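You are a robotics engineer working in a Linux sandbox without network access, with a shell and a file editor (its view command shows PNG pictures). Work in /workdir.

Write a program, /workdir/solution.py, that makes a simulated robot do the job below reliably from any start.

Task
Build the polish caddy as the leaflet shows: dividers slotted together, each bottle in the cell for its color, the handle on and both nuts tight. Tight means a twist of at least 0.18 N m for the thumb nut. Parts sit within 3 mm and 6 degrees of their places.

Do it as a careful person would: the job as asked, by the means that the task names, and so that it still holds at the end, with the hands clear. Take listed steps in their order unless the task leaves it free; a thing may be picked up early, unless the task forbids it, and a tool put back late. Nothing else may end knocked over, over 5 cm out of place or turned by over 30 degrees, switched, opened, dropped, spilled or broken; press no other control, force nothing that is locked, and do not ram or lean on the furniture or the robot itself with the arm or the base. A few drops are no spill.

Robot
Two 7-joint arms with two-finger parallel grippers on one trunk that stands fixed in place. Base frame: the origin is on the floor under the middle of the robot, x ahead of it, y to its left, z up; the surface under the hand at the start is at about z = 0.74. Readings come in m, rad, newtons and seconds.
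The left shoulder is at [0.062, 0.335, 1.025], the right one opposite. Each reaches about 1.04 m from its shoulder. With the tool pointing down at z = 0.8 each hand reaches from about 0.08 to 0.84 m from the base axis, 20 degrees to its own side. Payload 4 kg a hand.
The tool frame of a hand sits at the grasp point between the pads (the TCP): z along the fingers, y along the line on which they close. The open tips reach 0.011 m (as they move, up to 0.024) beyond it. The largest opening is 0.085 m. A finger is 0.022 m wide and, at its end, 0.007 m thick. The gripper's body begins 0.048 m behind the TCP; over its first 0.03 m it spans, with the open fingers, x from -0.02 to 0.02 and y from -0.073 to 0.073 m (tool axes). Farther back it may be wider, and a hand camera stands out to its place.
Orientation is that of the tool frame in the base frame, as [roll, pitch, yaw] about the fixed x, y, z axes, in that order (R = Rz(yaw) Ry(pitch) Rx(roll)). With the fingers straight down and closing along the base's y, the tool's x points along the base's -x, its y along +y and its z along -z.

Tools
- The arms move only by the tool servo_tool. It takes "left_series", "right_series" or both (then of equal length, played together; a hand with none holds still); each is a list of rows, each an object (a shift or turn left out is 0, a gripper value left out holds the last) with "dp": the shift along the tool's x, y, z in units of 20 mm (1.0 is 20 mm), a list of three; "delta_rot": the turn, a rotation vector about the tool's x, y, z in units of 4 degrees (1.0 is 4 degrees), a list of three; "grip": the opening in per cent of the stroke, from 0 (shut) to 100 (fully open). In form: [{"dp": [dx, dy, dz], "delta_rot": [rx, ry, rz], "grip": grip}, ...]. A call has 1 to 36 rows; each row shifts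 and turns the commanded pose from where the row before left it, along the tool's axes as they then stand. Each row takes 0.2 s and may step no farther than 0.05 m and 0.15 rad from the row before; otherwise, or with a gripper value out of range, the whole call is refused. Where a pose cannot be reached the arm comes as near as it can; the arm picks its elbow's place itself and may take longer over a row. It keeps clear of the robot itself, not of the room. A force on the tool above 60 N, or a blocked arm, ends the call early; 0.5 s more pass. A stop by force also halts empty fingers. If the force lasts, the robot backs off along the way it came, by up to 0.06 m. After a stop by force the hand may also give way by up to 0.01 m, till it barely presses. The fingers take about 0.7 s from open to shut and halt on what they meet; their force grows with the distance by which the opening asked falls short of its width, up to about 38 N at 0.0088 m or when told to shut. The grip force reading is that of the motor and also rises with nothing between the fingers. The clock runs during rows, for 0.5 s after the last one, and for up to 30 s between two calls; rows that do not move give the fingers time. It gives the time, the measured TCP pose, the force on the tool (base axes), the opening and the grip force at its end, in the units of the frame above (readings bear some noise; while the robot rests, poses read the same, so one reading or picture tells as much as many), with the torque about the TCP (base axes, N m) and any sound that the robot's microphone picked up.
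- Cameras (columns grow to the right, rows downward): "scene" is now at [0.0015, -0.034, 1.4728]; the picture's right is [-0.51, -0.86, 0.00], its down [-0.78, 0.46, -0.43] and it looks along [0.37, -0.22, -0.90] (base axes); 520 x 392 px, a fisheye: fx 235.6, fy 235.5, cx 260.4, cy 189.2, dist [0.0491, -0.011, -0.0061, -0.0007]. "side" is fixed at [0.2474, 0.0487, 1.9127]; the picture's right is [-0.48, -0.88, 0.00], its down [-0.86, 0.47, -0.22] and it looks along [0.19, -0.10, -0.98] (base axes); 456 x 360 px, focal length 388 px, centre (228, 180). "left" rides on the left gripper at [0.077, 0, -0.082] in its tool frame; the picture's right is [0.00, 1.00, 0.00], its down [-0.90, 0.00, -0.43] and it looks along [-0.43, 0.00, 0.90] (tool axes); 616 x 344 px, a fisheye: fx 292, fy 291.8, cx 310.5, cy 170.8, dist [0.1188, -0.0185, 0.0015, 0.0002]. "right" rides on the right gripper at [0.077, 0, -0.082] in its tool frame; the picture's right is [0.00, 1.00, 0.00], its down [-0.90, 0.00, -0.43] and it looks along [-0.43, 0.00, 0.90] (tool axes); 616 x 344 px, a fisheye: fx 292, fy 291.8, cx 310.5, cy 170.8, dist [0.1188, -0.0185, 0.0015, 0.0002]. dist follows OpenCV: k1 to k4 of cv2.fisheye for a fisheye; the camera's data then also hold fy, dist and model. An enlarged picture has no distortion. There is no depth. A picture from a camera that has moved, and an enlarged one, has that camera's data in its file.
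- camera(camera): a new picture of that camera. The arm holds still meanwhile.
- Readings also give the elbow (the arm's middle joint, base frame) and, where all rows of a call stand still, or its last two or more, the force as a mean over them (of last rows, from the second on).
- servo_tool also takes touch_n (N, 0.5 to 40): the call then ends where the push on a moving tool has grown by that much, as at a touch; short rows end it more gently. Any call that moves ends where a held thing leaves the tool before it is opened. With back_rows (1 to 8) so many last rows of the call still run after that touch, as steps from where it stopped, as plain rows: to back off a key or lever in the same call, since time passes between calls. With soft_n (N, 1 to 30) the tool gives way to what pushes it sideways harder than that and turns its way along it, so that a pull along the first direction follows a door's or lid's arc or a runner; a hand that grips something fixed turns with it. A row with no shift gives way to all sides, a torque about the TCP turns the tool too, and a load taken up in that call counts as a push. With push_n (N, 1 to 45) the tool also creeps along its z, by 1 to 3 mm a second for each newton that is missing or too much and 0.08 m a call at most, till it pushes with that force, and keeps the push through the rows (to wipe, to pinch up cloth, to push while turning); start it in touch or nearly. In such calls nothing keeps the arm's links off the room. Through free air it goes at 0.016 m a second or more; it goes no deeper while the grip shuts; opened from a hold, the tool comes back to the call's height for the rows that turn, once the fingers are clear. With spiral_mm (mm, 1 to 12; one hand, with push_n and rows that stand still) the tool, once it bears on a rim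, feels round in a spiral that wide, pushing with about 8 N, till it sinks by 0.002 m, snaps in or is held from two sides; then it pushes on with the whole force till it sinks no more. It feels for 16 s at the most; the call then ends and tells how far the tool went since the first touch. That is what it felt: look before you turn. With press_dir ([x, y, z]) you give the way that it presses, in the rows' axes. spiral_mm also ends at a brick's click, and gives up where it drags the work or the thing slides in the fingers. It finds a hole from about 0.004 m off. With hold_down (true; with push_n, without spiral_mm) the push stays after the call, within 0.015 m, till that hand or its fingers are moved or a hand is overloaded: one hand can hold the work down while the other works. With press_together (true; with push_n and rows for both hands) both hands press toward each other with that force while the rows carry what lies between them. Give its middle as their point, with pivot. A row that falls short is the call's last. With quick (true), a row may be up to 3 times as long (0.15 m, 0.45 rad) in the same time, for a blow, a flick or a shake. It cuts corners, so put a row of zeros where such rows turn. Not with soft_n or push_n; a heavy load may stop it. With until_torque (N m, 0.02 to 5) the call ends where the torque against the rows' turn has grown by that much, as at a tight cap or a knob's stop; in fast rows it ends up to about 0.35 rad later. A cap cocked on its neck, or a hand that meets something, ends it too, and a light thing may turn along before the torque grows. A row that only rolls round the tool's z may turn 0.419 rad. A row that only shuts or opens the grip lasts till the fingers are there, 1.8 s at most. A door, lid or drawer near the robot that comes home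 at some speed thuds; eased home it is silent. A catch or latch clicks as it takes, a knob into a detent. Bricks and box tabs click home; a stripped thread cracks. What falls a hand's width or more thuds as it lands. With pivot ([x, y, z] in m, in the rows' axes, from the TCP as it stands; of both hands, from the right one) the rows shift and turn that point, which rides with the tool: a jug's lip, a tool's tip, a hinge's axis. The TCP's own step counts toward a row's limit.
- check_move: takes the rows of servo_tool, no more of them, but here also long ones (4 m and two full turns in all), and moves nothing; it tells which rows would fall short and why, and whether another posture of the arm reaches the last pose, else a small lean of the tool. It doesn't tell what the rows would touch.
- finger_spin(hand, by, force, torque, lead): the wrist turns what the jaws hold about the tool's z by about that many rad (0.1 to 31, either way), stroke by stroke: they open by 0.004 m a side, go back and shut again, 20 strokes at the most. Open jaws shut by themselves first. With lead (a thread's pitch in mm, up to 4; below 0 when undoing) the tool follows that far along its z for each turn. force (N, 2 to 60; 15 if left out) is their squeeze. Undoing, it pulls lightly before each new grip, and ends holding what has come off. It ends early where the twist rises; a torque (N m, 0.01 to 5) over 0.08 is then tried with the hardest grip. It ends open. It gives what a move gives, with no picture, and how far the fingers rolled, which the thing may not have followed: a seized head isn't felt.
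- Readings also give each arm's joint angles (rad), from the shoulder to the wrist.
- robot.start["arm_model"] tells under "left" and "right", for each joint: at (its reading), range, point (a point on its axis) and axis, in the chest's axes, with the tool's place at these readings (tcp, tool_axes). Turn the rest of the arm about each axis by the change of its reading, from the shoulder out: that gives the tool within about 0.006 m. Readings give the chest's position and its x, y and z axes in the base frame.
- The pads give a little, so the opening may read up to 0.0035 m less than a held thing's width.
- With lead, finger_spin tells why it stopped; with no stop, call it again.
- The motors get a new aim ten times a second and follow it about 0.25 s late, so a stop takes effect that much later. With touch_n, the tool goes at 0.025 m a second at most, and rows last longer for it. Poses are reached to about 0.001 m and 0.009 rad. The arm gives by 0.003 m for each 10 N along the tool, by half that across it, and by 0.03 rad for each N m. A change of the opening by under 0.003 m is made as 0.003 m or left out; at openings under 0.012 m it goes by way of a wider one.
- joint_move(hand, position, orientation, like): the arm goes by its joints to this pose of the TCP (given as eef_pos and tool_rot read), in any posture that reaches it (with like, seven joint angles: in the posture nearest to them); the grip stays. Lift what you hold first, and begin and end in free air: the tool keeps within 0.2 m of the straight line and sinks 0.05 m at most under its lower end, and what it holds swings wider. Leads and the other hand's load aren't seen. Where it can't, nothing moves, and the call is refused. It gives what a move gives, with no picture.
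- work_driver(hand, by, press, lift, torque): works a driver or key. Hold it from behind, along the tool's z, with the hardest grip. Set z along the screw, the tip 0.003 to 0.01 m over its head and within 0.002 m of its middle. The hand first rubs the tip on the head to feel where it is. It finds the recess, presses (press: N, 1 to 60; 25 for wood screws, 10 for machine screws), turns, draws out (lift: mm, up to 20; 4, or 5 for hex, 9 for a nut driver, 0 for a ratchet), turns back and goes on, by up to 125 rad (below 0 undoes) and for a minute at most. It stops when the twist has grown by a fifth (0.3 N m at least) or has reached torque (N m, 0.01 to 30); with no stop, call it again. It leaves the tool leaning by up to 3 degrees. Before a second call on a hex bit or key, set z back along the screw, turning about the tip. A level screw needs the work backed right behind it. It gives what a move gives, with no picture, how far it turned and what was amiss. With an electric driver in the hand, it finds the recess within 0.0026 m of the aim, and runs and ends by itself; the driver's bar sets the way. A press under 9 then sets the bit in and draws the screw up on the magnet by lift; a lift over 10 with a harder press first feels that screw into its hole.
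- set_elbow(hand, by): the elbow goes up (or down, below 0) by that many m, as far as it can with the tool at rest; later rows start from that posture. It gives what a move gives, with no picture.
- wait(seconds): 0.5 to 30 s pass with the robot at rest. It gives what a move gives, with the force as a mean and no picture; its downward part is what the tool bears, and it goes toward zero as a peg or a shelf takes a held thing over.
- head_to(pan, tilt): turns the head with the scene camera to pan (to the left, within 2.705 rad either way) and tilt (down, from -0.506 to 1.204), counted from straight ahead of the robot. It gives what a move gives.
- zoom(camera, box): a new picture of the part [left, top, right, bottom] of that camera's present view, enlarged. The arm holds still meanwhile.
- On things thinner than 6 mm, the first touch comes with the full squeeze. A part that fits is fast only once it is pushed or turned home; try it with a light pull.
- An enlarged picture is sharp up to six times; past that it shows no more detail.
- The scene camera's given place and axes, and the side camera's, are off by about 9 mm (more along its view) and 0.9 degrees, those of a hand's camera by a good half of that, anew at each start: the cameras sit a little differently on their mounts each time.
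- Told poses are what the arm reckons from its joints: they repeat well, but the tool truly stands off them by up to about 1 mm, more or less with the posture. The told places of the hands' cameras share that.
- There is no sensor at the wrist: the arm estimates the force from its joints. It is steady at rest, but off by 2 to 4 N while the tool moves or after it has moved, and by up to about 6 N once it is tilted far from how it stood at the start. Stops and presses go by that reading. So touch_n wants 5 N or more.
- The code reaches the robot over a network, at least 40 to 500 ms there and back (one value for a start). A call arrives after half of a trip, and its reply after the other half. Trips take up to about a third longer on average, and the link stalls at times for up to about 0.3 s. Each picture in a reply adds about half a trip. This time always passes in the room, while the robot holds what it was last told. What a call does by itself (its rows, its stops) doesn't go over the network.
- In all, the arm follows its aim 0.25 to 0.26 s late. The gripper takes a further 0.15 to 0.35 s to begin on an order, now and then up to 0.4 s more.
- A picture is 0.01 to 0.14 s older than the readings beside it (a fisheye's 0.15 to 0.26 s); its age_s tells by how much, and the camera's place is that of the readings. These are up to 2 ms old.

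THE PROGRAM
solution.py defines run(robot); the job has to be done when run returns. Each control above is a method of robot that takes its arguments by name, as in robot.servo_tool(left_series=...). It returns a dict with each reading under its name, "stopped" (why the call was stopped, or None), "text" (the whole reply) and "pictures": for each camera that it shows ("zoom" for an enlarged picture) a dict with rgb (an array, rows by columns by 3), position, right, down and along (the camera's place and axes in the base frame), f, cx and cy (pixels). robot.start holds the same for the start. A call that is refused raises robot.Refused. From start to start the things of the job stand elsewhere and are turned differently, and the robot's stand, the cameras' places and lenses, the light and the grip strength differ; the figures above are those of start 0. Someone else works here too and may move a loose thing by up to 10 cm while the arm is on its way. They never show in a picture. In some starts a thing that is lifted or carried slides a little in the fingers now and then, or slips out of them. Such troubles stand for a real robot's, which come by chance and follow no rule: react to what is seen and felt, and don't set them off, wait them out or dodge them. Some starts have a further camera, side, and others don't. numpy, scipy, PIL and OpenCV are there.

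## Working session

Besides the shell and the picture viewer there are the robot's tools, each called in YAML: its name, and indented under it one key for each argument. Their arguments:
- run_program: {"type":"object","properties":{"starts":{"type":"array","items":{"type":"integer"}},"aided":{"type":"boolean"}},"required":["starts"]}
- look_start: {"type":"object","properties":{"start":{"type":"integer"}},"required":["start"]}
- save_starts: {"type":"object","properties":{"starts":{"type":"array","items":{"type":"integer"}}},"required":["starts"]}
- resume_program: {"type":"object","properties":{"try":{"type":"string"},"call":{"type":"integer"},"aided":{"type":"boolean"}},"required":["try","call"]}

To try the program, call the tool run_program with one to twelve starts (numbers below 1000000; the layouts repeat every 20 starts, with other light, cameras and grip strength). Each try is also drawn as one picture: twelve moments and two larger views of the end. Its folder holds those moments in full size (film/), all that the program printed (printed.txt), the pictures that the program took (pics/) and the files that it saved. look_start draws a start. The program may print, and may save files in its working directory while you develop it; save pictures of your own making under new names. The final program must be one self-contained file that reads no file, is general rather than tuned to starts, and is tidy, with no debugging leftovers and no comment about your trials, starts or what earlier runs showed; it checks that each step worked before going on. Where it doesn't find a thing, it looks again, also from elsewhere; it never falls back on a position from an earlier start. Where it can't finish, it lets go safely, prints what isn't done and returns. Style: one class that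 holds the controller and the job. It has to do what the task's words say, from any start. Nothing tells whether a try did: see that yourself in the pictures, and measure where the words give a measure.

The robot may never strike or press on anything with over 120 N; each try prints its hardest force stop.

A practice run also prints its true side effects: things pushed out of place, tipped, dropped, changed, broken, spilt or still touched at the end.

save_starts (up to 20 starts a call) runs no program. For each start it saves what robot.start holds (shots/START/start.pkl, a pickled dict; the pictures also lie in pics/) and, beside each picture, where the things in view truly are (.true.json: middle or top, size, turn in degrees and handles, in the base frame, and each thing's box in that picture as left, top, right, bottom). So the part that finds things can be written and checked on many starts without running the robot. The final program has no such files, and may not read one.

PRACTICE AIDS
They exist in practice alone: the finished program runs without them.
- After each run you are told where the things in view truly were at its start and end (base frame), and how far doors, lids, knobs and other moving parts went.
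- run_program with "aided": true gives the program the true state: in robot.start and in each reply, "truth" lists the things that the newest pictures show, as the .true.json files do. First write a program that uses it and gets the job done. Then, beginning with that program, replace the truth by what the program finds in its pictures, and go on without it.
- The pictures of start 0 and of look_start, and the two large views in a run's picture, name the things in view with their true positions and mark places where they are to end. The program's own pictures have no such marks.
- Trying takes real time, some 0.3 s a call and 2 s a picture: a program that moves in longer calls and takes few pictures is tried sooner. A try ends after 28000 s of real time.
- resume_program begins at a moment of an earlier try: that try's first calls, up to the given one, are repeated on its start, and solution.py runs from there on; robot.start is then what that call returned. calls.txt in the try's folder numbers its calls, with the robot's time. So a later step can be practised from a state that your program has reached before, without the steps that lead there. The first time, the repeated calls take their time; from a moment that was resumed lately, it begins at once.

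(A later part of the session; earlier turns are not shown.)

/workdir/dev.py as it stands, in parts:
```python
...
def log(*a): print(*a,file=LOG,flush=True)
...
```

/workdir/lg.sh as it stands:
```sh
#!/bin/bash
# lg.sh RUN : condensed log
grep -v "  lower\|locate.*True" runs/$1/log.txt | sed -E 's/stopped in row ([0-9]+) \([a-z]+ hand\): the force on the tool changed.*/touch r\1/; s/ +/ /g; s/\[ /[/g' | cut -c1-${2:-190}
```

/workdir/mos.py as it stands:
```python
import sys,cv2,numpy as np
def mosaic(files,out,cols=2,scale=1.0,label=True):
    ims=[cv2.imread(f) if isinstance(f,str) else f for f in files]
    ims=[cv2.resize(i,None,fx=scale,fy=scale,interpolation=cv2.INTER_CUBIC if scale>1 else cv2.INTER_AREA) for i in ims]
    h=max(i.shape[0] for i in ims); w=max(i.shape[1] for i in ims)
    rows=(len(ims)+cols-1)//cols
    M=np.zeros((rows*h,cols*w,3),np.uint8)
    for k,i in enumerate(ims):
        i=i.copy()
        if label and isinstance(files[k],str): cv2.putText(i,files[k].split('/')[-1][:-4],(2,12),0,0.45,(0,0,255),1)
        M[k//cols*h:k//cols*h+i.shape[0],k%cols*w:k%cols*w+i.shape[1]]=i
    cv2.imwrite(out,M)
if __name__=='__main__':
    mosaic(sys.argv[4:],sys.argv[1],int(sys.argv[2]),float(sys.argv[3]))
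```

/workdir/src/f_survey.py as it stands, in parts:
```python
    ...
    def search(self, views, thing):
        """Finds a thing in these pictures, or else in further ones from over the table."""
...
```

```bash
cd /workdir && for s in 2 4 6; do echo "=== $s"; ./lg.sh 027_start$s 130 | grep -v "confirm .* True\|gauge ok\|touch r\|^ rest\|lettering\|inspect\|sits False\|joint_move" | awk '{k=$0; gsub(/[0-9.#-]+/,"",k); if (k==p2 || k==p1 || k==p3) {n++; if(n>3) next} else n=0; p3=p2; p2=p1; p1=k; print}' ; done
```

```text
=== 2
calibrate True (359.4,-133.3,0.0,83.0) [0.32 -3.51 2.89 -0.33 -0.48 -0.48] [0.95 5.78 11.06 -0.16 -0.05 -0. ] [-3.42 4.59 9.34 0.1
SURVEY 86.9 (359.4,-133.3,0.0,-97.0) (410.2,169.6,0.0,-90.0)
PLAN #50 t87 long divider at (460.3,170.8,8.0,-90.1) left g4/9 w3 lean 0 effort 2.8 
 #60 pick True 0.0027
 #62 LOST long divider (360.8,-133.7,87.5,-97.1)
 TRUTH 62 long divider [0.359, -0.13, 0.785] -97.0 7
 #63 t149 left z131.0 hd-97 w0.0 F[-0.1, 2.1, 2.2] T[-0.31, 0.04, -0.04] stopped in row 1 (left hand): the held thing left the too
 TRAVEL left False [0.31 -0.48 -10. 0.09 0.11 0.05] [40. 53. -42. 69. 35. 70. 15.]
 rummage long divider True (359.5,-127.9,26.2,-96.5) tilt 7 on base 34s
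PLAN #81 t161 long divider at (359.5,-127.9,26.2,-96.5) right g4/9 w3 lean 7 effort 2.8 
 #91 pick True 0.0027
 #119 insert True height 0.1
 TRUTH 120 long divider [0.359, -0.133, 0.773] -97.0 0
 sits True
DONE long divider
PLAN #134 t267 short divider 1 at (409.5,112.7,8.0,-90.0) right g4/18 w3 lean 0 effort 4.6 
 #145 pick True 0.0027
INJECT short divider 1 table (666.4,-430.9,62.3,89.6)
 TRUTH 151 short divider [0.634, -0.43, 0.741] -115.0 90
 #152 LOST short divider 1 (665.4,-430.5,101.4,89.6)
 rummage short divider 1 True (651.6,-438.8,1.5,65.4) tilt 90 on None 41s
PLAN #169 t322 short divider 1 at (651.6,-438.8,1.5,65.4) right g105/18 w38 lean 0 effort 35.1 handover (444.0,-14.6,260.8,0.0) ti
 #180 pick True 0.0381
 [23] #188 sees True 0.73/324 [-0.72 3.77 -0.55 0.96 -0.53 -3.46]
 [24] #193 sees True 0.81/318 [0.11 0.04 0.31 0.06 -0.1 -0.34]
 #200 pick True 0.0027
PLAN #207 t423 short divider 1 at (402.3,486.5,339.0,100.1) left g4/18 w3 lean 33 effort 3.2 
 #230 insert True height 0.8
 TRUTH 231 short divider [0.366, -0.074, 0.773] 173.0 0
 sits True
DONE short divider 1
PLAN #244 t480 short divider 2 at (409.6,228.8,8.0,-90.0) left g4/18 w3 lean 0 effort 4.7 
 #254 pick True 0.0027
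INJECT short divider 2 base (351.6,-88.6,94.3,-6.9)
 TRUTH 258 short divider [0.299, -0.094, 0.768] -46.0 108
 #260 LOST short divider 2 (350.9,-88.2,135.7,-6.9)
 rummage short divider 2 True (307.9,-79.8,33.0,-46.2) tilt 108 on None 47s
PLAN #277 t531 short divider 2 at (307.9,-79.8,33.0,-46.2) left g93/18 w38 lean 34 effort 40.1 handover (455.0,14.3,261.2,-7.1) ti
 #288 pick True 0.0381
 [39] #296 sees True 0.94/346 [0.37 0.39 -0.07 -0.09 0.21 -0.37]
 [40] #301 sees True 0.95/336 [0.21 -0.36 0.01 -0.16 -0.07 0.35]
 #309 pick True 0.0027
PLAN #316 t636 short divider 2 at (408.9,-491.8,343.8,-101.7) right g12/18 w3 lean 30 effort 5.5 
 #345 insert True height 0.5
 TRUTH 346 short divider [0.361, -0.113, 0.773] -7.0 0
 sits True
DONE short divider 2
PLAN #360 t700 pink bottle at (277.5,-497.1,-0.0,-11.1) right g3/9 w17 lean 0 effort 2.7 
 #370 pick True 0.0165
INJECT pink bottle here (275.7,-479.2,58.1,-34.4)
 #377 LOST pink bottle (275.7,-479.5,97.9,-34.5)
 rummage pink bottle True (275.4,-495.3,0.0,101.8) tilt 0 on None 40s
PLAN #394 t746 pink bottle at (275.4,-495.3,0.0,101.8) right g3/9 w17 lean 0 effort 2.7 
 #404 pick True 0.0165
 #423 insert True height 0.4
 TRUTH 424 gel polish bottle [0.389, -0.057, 0.792] -80.0 0
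 sits True
DONE pink bottle
PLAN #438 t842 red bottle at (376.6,-456.8,-0.0,-57.8) right g3/9 w17 lean 0 effort 2.7 
 #448 pick True 0.0165
INJECT red bottle base (356.2,-24.2,101.0,25.2)
 TRUTH 453 gel polish bottle [0.349, 0.055, 0.761] -119.0 109
 #455 LOST red bottle (356.6,-23.7,140.3,25.2)
 rummage red bottle True (380.6,36.0,33.6,149.2) tilt 110 on None 51s
PLAN #472 t891 red bottle at (380.6,36.0,33.6,149.2) right g14/9 w33 lean 25 effort 31.1 stop (660.0,-425.0,16.5,-118.9) tilt 90 9
 #483 pick True 0.0324
 TRUTH 489 gel polish bottle [0.659, -0.388, 0.757] -180.0 90
 rummage red bottle True (659.6,-427.7,16.5,-89.6) tilt 90 on None 52s
PLAN #508 t978 red bottle at (659.6,-427.7,16.5,-89.6) right g7/9 w17 lean 50 effort 10.8 
 #519 pick True 0.0165
 #538 insert True height -1.2
 TRUTH 539 gel polish bottle [0.348, -0.051, 0.792] 85.0 0
 sits True
DONE red bottle
PLAN #554 t1088 nut 1 at (564.9,153.2,-0.0,0.2) right g0/1 w26 lean 15 effort 4.7 
 #566 pick True 0.0265
INJECT nut 1 here (565.2,147.6,57.2,160.9)
 #573 LOST nut 1 (563.7,146.0,96.4,161.1)
 rummage nut 1 True (597.1,117.7,16.0,33.5) tilt 180 on None 42s
PLAN #592 t1151 nut 1 at (597.1,117.7,16.0,33.5) left g3/1 w26 lean 45 effort 45.1 stop (540.0,340.0,13.3,61.1) tilt 90 9s
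 #603 pick True 0.0265
 rummage nut 1 True (540.2,340.7,13.3,-90.0) tilt 90 on None 40s
PLAN #625 t1236 nut 1 at (540.2,340.7,13.3,-90.0) left g5/1 w26 lean 45 effort 24.2 stop (380.0,-390.0,0.0,-80.0) tilt 0 9s
 #636 pick True 0.0259
 TRAVEL left True [-3.53 1.62 -2.19 -0.29 0.13 -0.13] [-73. 24. -42. 76. -14. 98. -69.]
 rummage nut 1 True (380.0,-391.5,0.0,22.7) tilt 0 on None 40s
PLAN #662 t1324 nut 1 at (380.0,-391.5,0.0,22.7) right g0/1 w26 lean 15 effort 3.7 
 #673 pick True 0.0267
 #692 insert True height 7.4
PLAN #707 t1418 nut 1 at (340.5,-282.2,24.5,-97.2) right g0/1 w26 lean 15 effort 3.7 
PLAN #730 t1462 nut 1 at (340.4,-282.3,24.5,-97.2) right g0/1 w26 lean 15 effort 3.7 
PLAN #753 t1506 nut 1 at (340.4,-282.4,24.5,-97.2) right g0/1 w26 lean 15 effort 3.7 
GAVEUP nut 1 the nut 1 does not go into its place
PLAN #891 t1770 nut 2 at (275.3,219.0,-0.0,34.6) right g0/1 w26 lean 15 effort 3.7 
 #903 pick True 0.0267
INJECT nut 2 here (278.3,218.9,64.8,143.8)
 #910 LOST nut 2 (278.6,218.9,105.1,143.9)
 rummage nut 2 True (318.7,177.6,16.0,97.7) tilt 180 on None 34s
PLAN #928 t1826 nut 2 at (318.7,177.6,16.0,97.7) right g3/1 w26 lean 45 effort 45.2 stop (620.0,-420.0,13.3,61.1) tilt 90 5s
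 #939 pick True 0.0267
 rummage nut 2 True (623.7,-423.9,7.1,50.8) tilt 56 on None 33s
PLAN #964 t1911 nut 2 at (623.7,-423.9,7.1,50.8) right g1/1 w26 lean 14 effort 20.5 stop (340.0,-470.0,0.0,50.0) tilt 0 9s
 [144] #969 confirm nut 2 False 0.19/139 moved [0. 0. 0.]
 [146] #975 confirm nut 2 False 0.22/138 moved [0. 0. -0.]
 #981 pick True 0.0259
 rummage nut 2 True (333.2,-463.6,13.3,137.9) tilt 90 on None 30s
PLAN #1004 t1997 nut 2 at (333.2,-463.6,13.3,137.9) right g6/1 w26 lean 0 effort 37.3 stop (540.0,-500.0,13.3,-180.0) tilt 90 5s
 #1015 pick True 0.0259
 rummage nut 2 True (543.0,-506.6,21.1,-84.1) tilt 153 on None 43s
PLAN #1040 t2064 nut 2 at (543.0,-506.6,21.1,-84.1) right g7/1 w26 lean 18 effort 42.5 stop (660.0,-380.0,13.3,-90.0) tilt 90 8s
PLAN #1076 t2142 nut 2 at (660.7,-383.6,0.0,6.1) right g0/1 w26 lean 15 effort 3.8 
 #1087 pick True 0.0265
 #1106 insert True height 6.8
 TRAVEL right True [-3.55 -1.07 -2.63 -0.16 0.45 -0.01] [-28. 22. 30. 75. -31. 107. -47.]
PLAN #1121 t2241 nut 2 at (377.9,15.3,24.5,-97.2) right g0/1 w26 lean 15 effort 3.5 
PLAN #1145 t2288 nut 2 at (378.1,15.4,24.5,-97.2) right g0/1 w26 lean 15 effort 3.5 
PLAN #1169 t2333 nut 2 at (378.1,15.3,24.5,-97.2) right g0/1 w26 lean 15 effort 3.5 
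PLAN #1193 t2378 nut 2 at (378.0,15.4,24.5,-97.2) right g0/1 w26 lean 15 effort 3.5 
GAVEUP nut 2 the nut 2 does not go into its place
END 2515.0 1259 2430.2466735839844
=== 4
calibrate True (583.7,-18.5,0.0,94.2) [-2.28 -1.93 -1.37 0.34 -0.23 0.24] [-6.4 -1.36 -0.74 0.18 0.04 0.33] [-1.73 2.61 -2.98 0.87
SURVEY 78.2 (583.7,-18.5,0.0,94.2) (555.7,292.5,-0.0,-81.5)
PLAN #50 t78 long divider at (604.1,299.5,8.0,-81.5) left g4/9 w3 lean 0 effort 3.2 
 #60 pick True 0.0029
 #61 LOST long divider (603.0,298.5,96.4,-81.2)
 TRUTH 61 long divider [0.604, 0.298, 0.786] -81.0 10
 #62 t125 left z140.1 hd-81 w0.0 F[1.9, -0.5, -0.1] T[0.11, 0.09, 0.13] stopped in row 1 (left hand): the held thing left the tool
 TRUTH 62 long divider [0.604, 0.293, 0.767] -81.0 0
 TRAVEL left False [-463.2 -340.67 -38.15 -0.11 -0.11 0.06] [2. 43. -13. 76. 10. 62. 65.]
 rummage long divider True (603.6,292.6,8.4,-81.3) tilt 0 on rack 32s
PLAN #79 t135 long divider at (603.6,292.6,8.4,-81.3) left g4/9 w3 lean 0 effort 3.2 
 #89 pick True 0.0029
 #90 LOST long divider (603.2,291.1,95.9,-81.5)
 #90 t180 left z138.9 hd-81 w0.0 F[1.4, -0.3, -1.2] T[0.07, -0.06, -0.02] stopped in row 2 (left hand): the held thing left the to
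 TRUTH 90 long divider [0.604, 0.287, 0.767] -82.0 0
 TRAVEL left False [-307.09 -45.39 -17.9 -0.09 0. -4.21] [0. 43. -14. 77. 11. 62. 65.]
 rummage long divider True (603.8,287.3,8.1,-81.7) tilt 1 on rack 37s
PLAN #107 t190 long divider at (603.8,287.3,8.1,-81.7) left g4/9 w3 lean 1 effort 3.2 
 #117 pick True 0.0029
 #141 insert True height -0.0
 TRUTH 142 long divider [0.584, -0.019, 0.773] -86.0 0
 sits True
DONE long divider
PLAN #156 t274 short divider 1 at (561.6,234.2,8.0,-81.7) left g4/18 w3 lean 0 effort 5.0 
 #166 pick True 0.0029
INJECT short divider 1 table (374.1,209.1,61.8,-81.7)
 TRUTH 172 short divider [0.392, 0.22, 0.741] -98.0 90
 #173 LOST short divider 1 (373.9,209.2,100.9,-81.7)
 rummage short divider 1 True (372.1,223.0,1.5,81.8) tilt 90 on None 34s
PLAN #190 t316 short divider 1 at (372.1,223.0,1.5,81.8) left g98/18 w38 lean 0 effort 35.3 handover (444.0,14.6,260.8,0.0) tilt 4
 TRUTH 196 short divider [0.433, 0.157, 0.741] -96.0 90
 [28] #198 confirm short divider 1 False 0.00/229 moved [-0. 0. -0.]
 [29] #201 confirm short divider 1 False 0.00/330 moved [-0. 0. -0.]
 #201 pick False 0.0464
 [30] #210 confirm short divider 1 False 0.00/113 moved [-0. 0. -0.]
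 rummage short divider 1 True (413.0,158.3,1.5,84.2) tilt 90 on None 37s
PLAN #219 t362 short divider 1 at (413.0,158.3,1.5,84.2) left g99/18 w38 lean 0 effort 36.1 handover (437.5,9.7,260.8,-150.0) tilt
 #230 pick True 0.038
 [37] #238 sees True 0.86/450 [1.33 0.56 -0.53 -0.06 -0.17 0.12]
 [38] #243 sees True 0.86/444 [-0.09 0.11 0.09 0.13 0.01 0.07]
 #250 pick True 0.0029
PLAN #257 t454 short divider 1 at (399.0,-507.3,327.7,-101.6) right g4/18 w3 lean 30 effort 3.2 
 #280 insert False height 23.8
 #308 insert True height 1.0
 TRUTH 309 short divider [0.588, -0.079, 0.773] -176.0 0
 sits True
DONE short divider 1
PLAN #323 t521 short divider 2 at (545.2,349.4,8.0,-81.6) left g4/18 w3 lean 0 effort 4.9 
 #333 pick True 0.0029
INJECT short divider 2 here (538.3,346.6,61.0,-81.4)
 TRUTH 339 short divider [0.553, 0.351, 0.759] -72.0 112
 #340 LOST short divider 2 (538.2,346.8,101.2,-81.4)
 rummage short divider 2 True (536.4,341.6,26.9,-71.0) tilt 108 on rack 39s
PLAN #357 t563 short divider 2 at (536.4,341.6,26.9,-71.0) NONE
 #357 DOUBT
 rummage short divider 2 True (536.3,345.3,27.3,-72.4) tilt 113 on rack 40s
PLAN #371 t563 short divider 2 at (536.3,345.3,27.3,-72.4) NONE
 #371 DOUBT
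GAVEUP short divider 2 the short divider 2 does not go into its place
PLAN #502 t563 black bottle at (388.6,-10.5,-0.0,-7.7) left g3/9 w17 lean 0 effort 2.7 
 #512 pick True 0.0164
INJECT black bottle here (400.4,-25.8,83.2,-51.3)
 TRUTH 517 gel polish bottle [0.398, -0.067, 0.757] -168.0 90
 #519 LOST black bottle (400.3,-25.6,122.6,-51.3)
 rummage black bottle True (389.0,-29.0,16.5,-116.4) tilt 90 on None 53s
PLAN #537 t900 black bottle at (389.0,-29.0,16.5,-116.4) left g19/9 w33 lean 15 effort 23.6 stop (315.3,314.7,16.5,-45.0) tilt 90 
 #548 pick True 0.0328
 TRUTH 554 gel polish bottle [-10.202, -17.445, -60.038] -33.0 172
 rummage black bottle False (315.7,315.5,7.6,-135.1) tilt 90 on None 32s
 locate black bottle False 
 rummage black bottle False (315.7,315.5,7.6,-135.1) tilt 90 on None 20s
 locate black bottle False 
 rummage black bottle False (315.7,315.5,7.6,-135.1) tilt 90 on None 21s
GAVEUP black bottle the black bottle is not to be found
PLAN #648 t1101 yellow bottle at (484.7,-411.8,-0.0,-45.7) right g3/9 w17 lean 0 effort 2.9 
 #658 pick True 0.0164
INJECT yellow bottle base (638.8,-17.2,99.1,39.5)
 TRUTH 663 gel polish bottle [0.591, -0.02, 0.8] 113.0 51
 #664 LOST yellow bottle (639.1,-17.6,139.2,39.7)
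 rummage yellow bottle True (620.5,-16.8,36.0,4.2) tilt 51 on base 26s
PLAN #681 t1154 yellow bottle at (620.5,-16.8,36.0,4.2) right g1/9 w17 lean 21 effort 5.6 
 #691 pick True 0.0164
 #709 insert True height 0.4
 TRUTH 710 gel polish bottle [0.605, -0.018, 0.792] -100.0 0
 sits True
DONE yellow bottle
PLAN #725 t1230 nut 1 at (421.9,67.3,0.0,-9.9) left g0/1 w26 lean 15 effort 3.7 
 #736 pick True 0.026
INJECT nut 1 here (418.0,58.9,73.1,-54.8)
 #743 LOST nut 1 (418.4,59.8,112.7,-54.7)
 rummage nut 1 True (462.5,50.5,16.0,-41.7) tilt 180 on None 29s
PLAN #760 t1272 nut 1 at (462.5,50.5,16.0,-41.7) right g3/1 w26 lean 45 effort 44.6 stop (340.0,-240.0,13.3,-118.9) tilt 90 6s
 #771 pick True 0.0264
 rummage nut 1 False (339.9,-240.3,4.8,-55.1) tilt 90 on None 31s
 locate nut 1 False 
 rummage nut 1 False (339.9,-240.3,4.8,-55.1) tilt 90 on None 31s
 locate nut 1 False 
 rummage nut 1 False (339.9,-240.3,4.8,-55.1) tilt 90 on None 31s
GAVEUP nut 1 the nut 1 is not to be found
PLAN #872 t1482 nut 2 at (494.9,49.1,0.0,23.1) right g0/1 w26 lean 15 effort 6.0 
 #883 LOST nut 2 (494.9,49.0,29.7,4.4)
 #883 t1522 right z58.6 hd4 w0.0 F[1.1, 2.5, 0.2] T[-0.42, 0.15, -0.03] stopped in row 5 (right hand): the held thing left the too
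 #883 pick False 0.0
 rummage nut 2 True (493.3,48.3,0.0,3.0) tilt 0 on None 26s
PLAN #898 t1532 nut 2 at (493.3,48.3,0.0,3.0) right g0/1 w26 lean 15 effort 4.8 
 #909 pick True 0.026
INJECT nut 2 here (498.8,51.6,70.6,-5.1)
 #916 LOST nut 2 (499.3,51.4,110.8,-5.1)
 rummage nut 2 True (512.5,40.6,13.3,94.6) tilt 90 on None 41s
PLAN #934 t1590 nut 2 at (512.5,40.6,13.3,94.6) NONE
 #934 DOUBT
 rummage nut 2 True (512.4,40.6,13.3,96.4) tilt 90 on None 33s
PLAN #948 t1590 nut 2 at (512.4,40.6,13.3,96.4) NONE
 #948 DOUBT
GAVEUP nut 2 the nut 2 does not go into its place
END 1589.5 1057 2599.493200302124
=== 6
calibrate True (625.2,-58.4,0.0,87.9) [-0.31 1.61 -4.59 -0.38 -0.33 -0.01] [-4.3 -0.61 -0.25 0.26 -0. -0.37] [0.17 3.27 12.91 1.11
SURVEY 72.9 (625.2,-58.4,0.0,87.9) (656.1,343.5,-0.0,-87.8)
PLAN #50 t73 long divider at (706.4,345.0,8.0,-87.9) left g5/9 w3 lean 10 effort 4.3 
 #60 pick True 0.0029
 #88 insert False height 23.5
 #112 insert True height 0.2
 TRUTH 113 long divider [0.625, -0.059, 0.773] -92.0 0
 sits True
DONE long divider
PLAN #127 t171 short divider 1 at (658.6,285.2,8.0,-87.8) left g5/18 w3 lean 10 effort 5.7 
 #137 pick True 0.0029
INJECT short divider 1 table (425.8,210.0,60.5,-87.8)
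 TRUTH 142 short divider [0.427, -0.018, 0.029] 95.0 10
 TRUTH 143 short divider [0.447, -0.028, 0.001] 92.0 90
 #144 LOST short divider 1 (426.5,210.7,100.6,-87.8)
 rummage short divider 1 True (659.0,271.4,20.2,-83.9) tilt 106 on rack 36s
PLAN #161 t212 short divider 1 at (659.0,271.4,20.2,-83.9) NONE
 #161 DOUBT
 rummage short divider 1 False (659.0,271.4,20.2,-83.9) tilt 106 on None 36s
 rummage short divider 1 False (659.0,271.4,20.2,-83.9) tilt 106 on None 32s
 rummage short divider 1 True (718.8,-58.8,0.0,-83.1) tilt 0 on None 27s
PLAN #203 t291 short divider 1 at (718.8,-58.8,0.0,-83.1) NONE
 #203 DOUBT
 rummage short divider 1 True (702.7,294.9,22.8,88.5) tilt 47 on rack 44s
PLAN #217 t291 short divider 1 at (702.7,294.9,22.8,88.5) left g5/18 w3 lean 47 effort 16.0 
 #227 DOUBT
 #229 pick False 0.0101
 rummage short divider 1 True (609.3,306.7,28.0,-88.0) tilt 117 on rack 36s
PLAN #247 t360 short divider 1 at (609.3,306.7,28.0,-88.0) NONE
 #247 DOUBT
 rummage short divider 1 True (585.3,360.2,2.0,-89.4) tilt 26 on None 46s
PLAN #261 t360 short divider 1 at (585.3,360.2,2.0,-89.4) left g5/18 w3 lean 27 effort 9.7 
 #271 DOUBT
 #273 pick False 0.0101
 rummage short divider 1 True (583.2,359.2,5.7,-89.0) tilt 26 on None 38s
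PLAN #291 t434 short divider 1 at (583.2,359.2,5.7,-89.0) left g14/18 w3 lean 29 effort 9.9 
 #301 DOUBT
 #303 pick False 0.0101
 rummage short divider 1 True (717.0,-61.9,0.0,-82.4) tilt 0 on None 47s
PLAN #321 t489 short divider 1 at (717.0,-61.9,0.0,-82.4) NONE
 #321 DOUBT
 rummage short divider 1 False (717.0,-61.9,0.0,-82.4) tilt 0 on None 51s
 rummage short divider 1 True (718.4,-75.1,14.9,114.1) tilt 50 on None 28s
PLAN #349 t550 short divider 1 at (718.4,-75.1,14.9,114.1) NONE
 #349 DOUBT
 rummage short divider 1 True (710.2,329.2,11.5,85.5) tilt 41 on rack 46s
PLAN #363 t550 short divider 1 at (710.2,329.2,11.5,85.5) left g12/18 w3 lean 40 effort 24.6 
 #373 DOUBT
 #375 pick False 0.0101
 rummage short divider 1 True (721.9,1.8,4.6,-81.4) tilt 40 on None 55s
PLAN #393 t621 short divider 1 at (721.9,1.8,4.6,-81.4) NONE
 #393 DOUBT
 rummage short divider 1 True (713.4,-1.2,0.0,-83.5) tilt 0 on None 47s
PLAN #407 t621 short divider 1 at (713.4,-1.2,0.0,-83.5) NONE
 #407 DOUBT
GAVEUP short divider 1 the short divider 1 does not go into its place
PLAN #412 t621 short divider 2 at (653.4,401.1,8.0,-88.0) left g4/18 w3 lean 0 effort 5.7 
 #422 pick True 0.0029
INJECT short divider 2 here (647.2,400.2,77.0,92.0)
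 TRUTH 428 short divider [0.668, 0.394, 0.757] -84.0 111
 #429 LOST short divider 2 (646.7,400.5,117.6,92.0)
 rummage short divider 2 True (651.3,392.4,23.9,-84.1) tilt 111 on rack 52s
PLAN #446 t713 short divider 2 at (651.3,392.4,23.9,-84.1) NONE
 #446 DOUBT
 rummage short divider 2 True (651.3,392.4,23.9,-84.0) tilt 111 on rack 50s
PLAN #460 t713 short divider 2 at (651.3,392.4,23.9,-84.0) NONE
 #460 DOUBT
GAVEUP short divider 2 the short divider 2 does not go into its place
PLAN #591 t713 blue bottle at (468.1,-106.8,-0.0,-1.9) right g3/9 w17 lean 0 effort 2.8 
 #601 pick True 0.0163
INJECT blue bottle here (477.8,-91.4,83.7,25.3)
 #608 LOST blue bottle (476.6,-91.6,123.8,25.3)
 rummage blue bottle True (465.8,-104.6,0.0,130.0) tilt 0 on None 23s
PLAN #625 t1010 blue bottle at (465.8,-104.6,0.0,130.0) right g3/9 w17 lean 0 effort 2.8 
 #635 pick True 0.0163
 #653 insert True height 1.2
 TRUTH 654 gel polish bottle [0.603, -0.059, 0.792] 12.0 0
 sits True
DONE blue bottle
PLAN #667 t1072 red bottle at (659.8,-323.7,-0.0,78.5) right g3/9 w17 lean 0 effort 2.9 
 #677 pick True 0.0163
INJECT red bottle base (655.8,-132.5,94.5,11.3)
 TRUTH 681 gel polish bottle [0.639, -0.176, 0.786] -50.0 135
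 #683 LOST red bottle (657.3,-132.1,112.8,11.7)
 rummage red bottle True (654.0,-153.3,73.9,-124.2) tilt 136 on base 36s
PLAN #701 t1114 red bottle at (654.0,-153.3,73.9,-124.2) right g14/9 w33 lean 11 effort 27.7 stop (364.7,-214.7,16.5,-73.9) tilt 9
 #711 pick True 0.0331
 TRUTH 716 gel polish bottle [0.443, -0.405, 0.082] 134.0 14
 TRUTH 717 gel polish bottle [0.504, -0.533, 0.017] -156.0 90
 rummage red bottle False (364.8,-214.7,4.5,23.0) tilt 90 on None 32s
 locate red bottle False 
 rummage red bottle False (364.8,-214.7,4.5,23.0) tilt 90 on None 31s
 locate red bottle False 
 rummage red bottle False (364.8,-214.7,4.5,23.0) tilt 90 on None 27s
GAVEUP red bottle the red bottle is not to be found
PLAN #810 t1315 nut 1 at (542.2,281.4,-0.0,30.7) left g0/1 w26 lean 15 effort 4.1 
 #821 pick True 0.0259
INJECT nut 1 here (544.2,274.9,74.2,17.3)
 #828 LOST nut 1 (544.8,275.5,114.0,17.3)
 rummage nut 1 True (544.5,280.4,0.0,-13.0) tilt 0 on None 29s
PLAN #845 t1364 nut 1 at (544.5,280.4,0.0,-13.0) left g0/1 w26 lean 15 effort 4.1 
 #856 pick True 0.0259
 #875 insert True height 6.3
PLAN #890 t1431 nut 1 at (631.5,91.7,24.5,88.0) left g0/1 w26 lean 15 effort 4.4 
PLAN #913 t1461 nut 1 at (631.8,91.9,24.5,88.0) left g0/1 w26 lean 15 effort 4.6 
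 TRAVEL left True [-0.09 3.03 -1.15 0.13 -0.02 0.07] [-53. 20. -10. 78. -24. 100. -58.]
PLAN #936 t1495 nut 1 at (631.7,91.6,24.5,88.0) left g0/1 w26 lean 15 effort 4.4 
PLAN #959 t1526 nut 1 at (631.6,91.9,24.5,88.0) left g0/1 w26 lean 15 effort 4.6 
PLAN #982 t1560 nut 1 at (631.7,91.8,24.5,88.0) left g0/1 w26 lean 15 effort 4.4 
GAVEUP nut 1 the nut 1 does not go into its place
PLAN #1120 t1752 nut 2 at (537.2,117.5,0.0,2.5) right g0/1 w26 lean 15 effort 4.4 
 #1132 pick True 0.0269
INJECT nut 2 here (542.0,119.2,73.9,137.7)
 #1139 LOST nut 2 (541.8,118.9,112.8,137.7)
 rummage nut 2 True (540.2,115.4,0.0,-92.3) tilt 0 on None 28s
PLAN #1157 t1799 nut 2 at (540.2,115.4,0.0,-92.3) right g0/1 w26 lean 15 effort 4.4 
 #1168 pick True 0.0259
 #1187 insert True height 7.1
PLAN #1202 t1875 nut 2 at (620.8,-208.3,24.5,87.9) right g0/1 w26 lean 15 effort 4.0 
PLAN #1225 t1910 nut 2 at (620.7,-208.3,24.5,87.9) right g0/1 w26 lean 15 effort 4.0 
PLAN #1248 t1944 nut 2 at (620.7,-208.3,24.5,87.9) right g0/1 w26 lean 15 effort 4.0 
GAVEUP nut 2 the nut 2 does not go into its place
 TRAVEL right True [0.27 -3.3 -1.61 0.06 0.09 -0.16] [-72. 25. -40. 75. -12. 97. -69.]
END 2220.6 1426 2751.485547542572
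```

```bash
cd /workdir && grep -n "inspect" runs/027_start4/log.txt | sed -n 13,16p; grep -n "inspect" runs/027_start6/log.txt | grep "#4[34]"; python3 - <<'E'
import glob
from mos import mosaic
import re
fs=[]
for s,call in ((0,255),(4,357),(6,446)):
    L=[l for l in open(f'runs/027_start{s}/log.txt') if 'inspect' in l and int(re.search(r'#(\d+)',l)[1]) in (call,call-3,call-6)]
    l=max(L,key=lambda l:float(l.split()[-1])); n=int(re.search(r'\[(\d+)\]',l)[1]); fs+=glob.glob(f'runs/027_start{s}/{n:03d}_inspect*')
mosaic(fs,'v/a.jpg',1,0.9)
E
```

```text
150:  [50] #351 inspect (540.6,330.6,23.2,-46.8) -> (536.4,341.6,26.9,-71.0) tilt 108 match 0.51 merit 0.60
151:  [51] #354 inspect (556.1,293.9,26.1,100.4) -> (547.8,327.1,21.6,97.4) tilt 105 match 0.48 merit 0.57
152:  [52] #357 inspect (545.2,349.4,8.0,-81.6) -> (545.4,335.7,23.6,-82.3) tilt 105 match 0.49 merit 0.57
156:  [54] #365 inspect (127.8,-759.8,48.4,-62.5) -> (118.7,-768.1,48.8,-82.6) tilt 136 match 0.00 merit -0.01
174:  [78] #440 inspect (654.0,392.2,22.9,-76.7) -> (651.3,392.4,23.9,-84.1) tilt 111 match 0.93 merit 0.99
175:  [79] #443 inspect (652.2,356.8,40.7,43.0) -> (686.5,378.2,11.9,93.7) tilt 69 match 0.58 merit 0.64
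176:  [80] #446 inspect (653.4,401.1,8.0,-88.0) -> (640.5,372.2,19.8,-52.2) tilt 77 match 0.30 merit 0.37
```

View /workdir/v/a.jpg

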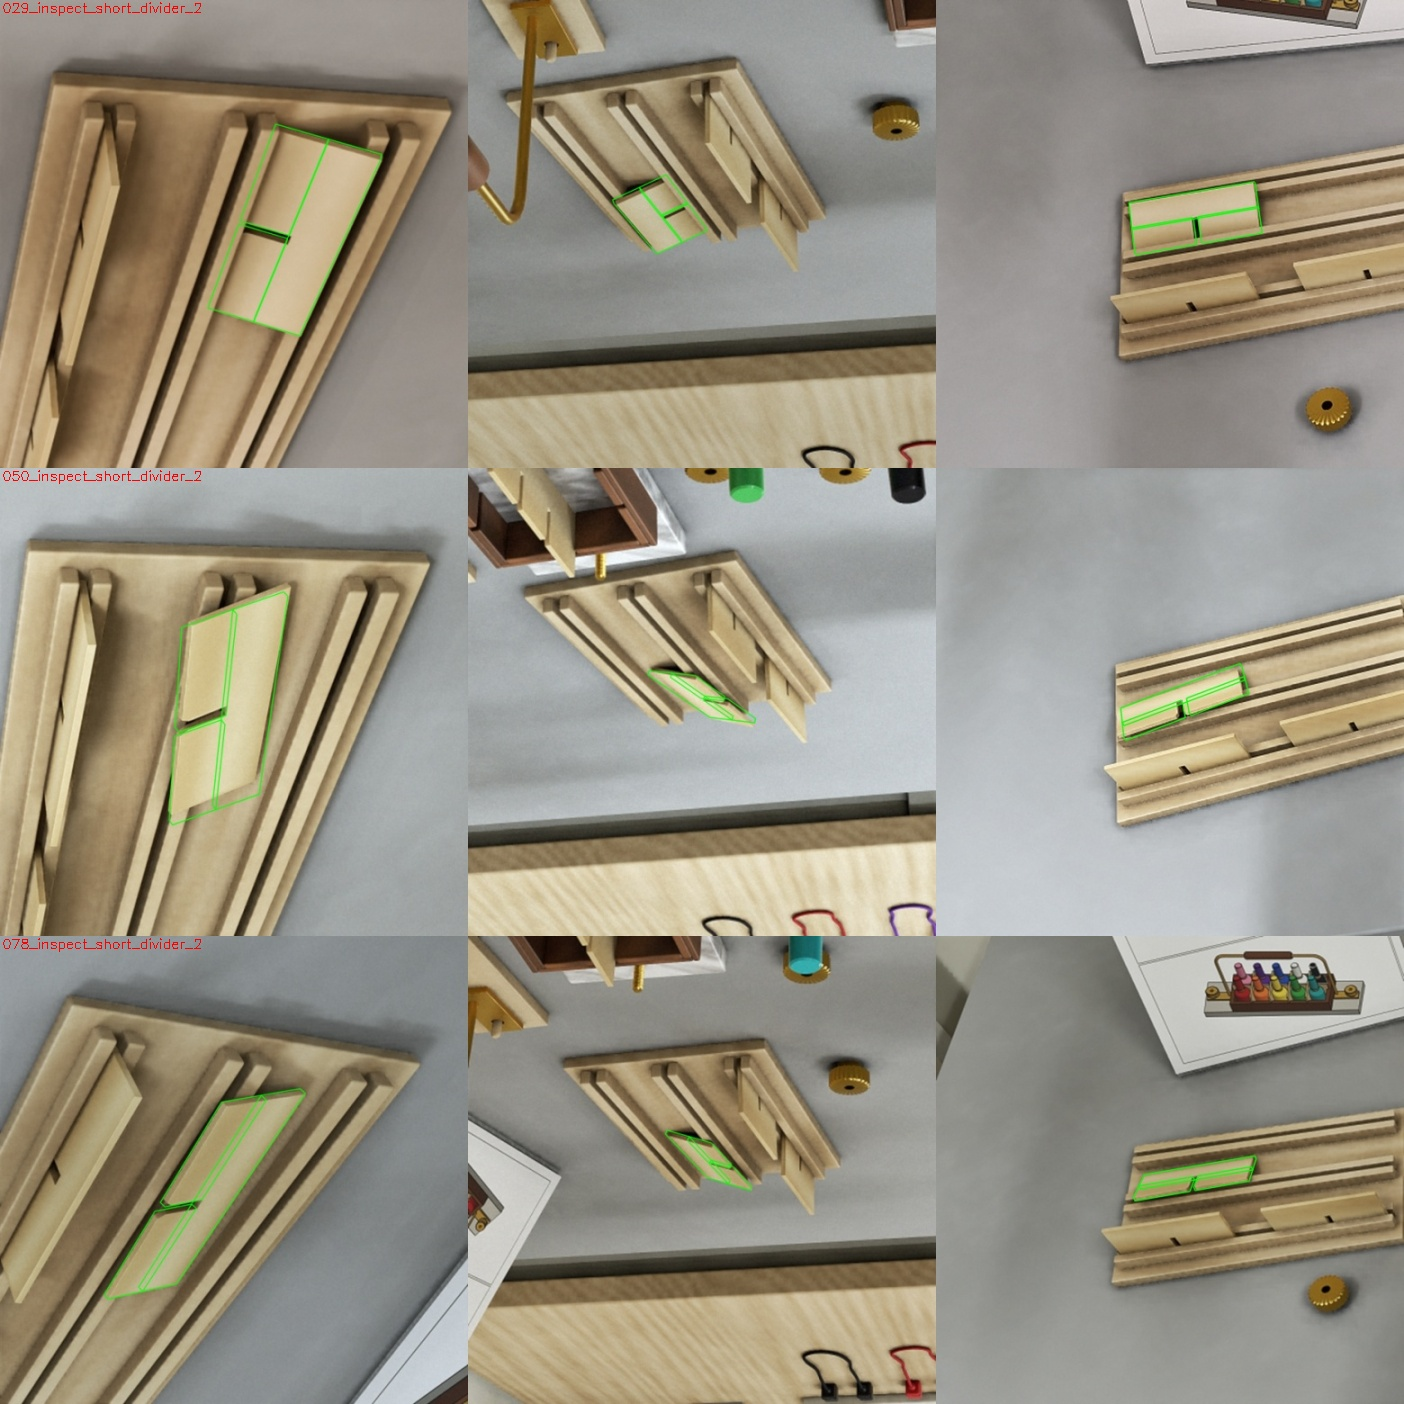

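```bash
cd /workdir && cp -r src src_027 && cat dd.py | head -60 && cat u31.py && ls runs/025_start*/state_*.pkl runs/024_start*/state_*.pkl 2>/dev/null | awk -F/ '{print $2}' | uniq -c
```

```text
import sys,pickle,glob,cv2,numpy as np
from solution import *
def load(f):
    D=pickle.load(open(f,'rb')); c=CaddyBuilder.__new__(CaddyBuilder)
    S=pickle.load(open(sorted(glob.glob(f.rsplit('/',1)[0]+'/state_*.pkl'),key=len)[0],'rb'))
    c.base=make_thing("base", base_pieces(), spins(30,np.pi)); c.rack=make_thing("rack", rack_pieces(),spins(30,np.pi,-np.pi)); c.strip=make_thing("handle's stand", strip_pieces(),spins(45,np.pi)); c.leaflet=make_thing('leaflet',leaflet_pieces(),[])
    c.parts=make_parts(c.rack,c.strip); c.held={}; c.balked=[]; c.before=D['before']; c.shoulders,c.senses,c.mounts=S['shoulders'],S['senses'],S['mounts']
    allt={t.name:t for t in [c.base,c.rack,c.strip,c.leaflet]+c.parts}; c.things={}
    for n,t in D['things'].items(): allt[n].pose=t.pose; c.things[n]=allt[n]
    part=allt[D['name']]; part.pose=D['origin']; part.former=D['origin']; part.on=None
    for p in c.parts:
        if p.name not in c.things: p.on=None
        elif p.on and np.abs(p.on.pose@p.offset-p.pose).max()>0.02: p.on=c.base; p.offset=np.linalg.inv(c.base.pose)@p.pose
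    for k in('before','after','near'):
        for v in D[k]: v.weight=1; v.play=play((3,3,7),0.3)
    return c,part,D
# dataset: inspect + plan with the program's own code
from dd import *
import time,os
from multiprocessing import Pool
from u30 import tile
def one(key):
    s,k=key.split('.'); c,part,D=load(f'runs/026_start{s}/drop{k}.pkl'); t0=time.time()
    c.look=lambda name,*a: next(v for v in D['near'] if v.name==name)
    cache=f'/tmp/found_{key}.pkl'
    if os.path.exists(cache): ok,f,on,best=pickle.load(open(cache,'rb'))
    else:
        seen=[]; ins=c.inspect; c.inspect=lambda *a: (seen.append(ins(*a)),seen[-1])[1]
        ok=c.rummage(D['after'],part); f=part.pose; on=part.on and part.on.name; best=[(round(b.match,2),round(b.merit,2)) for b in seen]; pickle.dump((ok,f,on,best),open(cache,'wb'))
    t1=time.time(); out=f'{key} {part.name[:9]} {ok} '+' '.join(f'{a:.2f}/{b:.2f}' for a,b in best)
    if ok:
        part.slack=SNUG; c.note(part,f); p=c.plan(part,False); out+=f' tilt {tilt(f):.0f} on {on} | {p.effort:.0f}'
        if p.effort<np.inf:
            j=[w is p.grasp for w in part.grasps+part.spares].index(True)
            out+=f' {p.hand[0]} g{j}/{len(part.grasps)} w{p.grasp.width*1e3:.0f} lean {tilt(-f@p.turn@p.grasp.pose):.0f} '+('' if p.put.stop is None else ('handover' if p.put.partner else f'stop {tilt(p.put.stop):.0f}'))
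    print(out,f'{t1-t0:.0f}+{time.time()-t1:.0f}s',flush=True)
if __name__=='__main__':
    with Pool(2) as p: p.map(one,sys.argv[1:],1)
      2 025_start13
      1 025_start21
      1 025_start22
      1 025_start23
      1 025_start24
      1 025_start25
      2 025_start26
      1 025_start27
      1 025_start28
      3 025_start29
      1 025_start30
      1 025_start31
```

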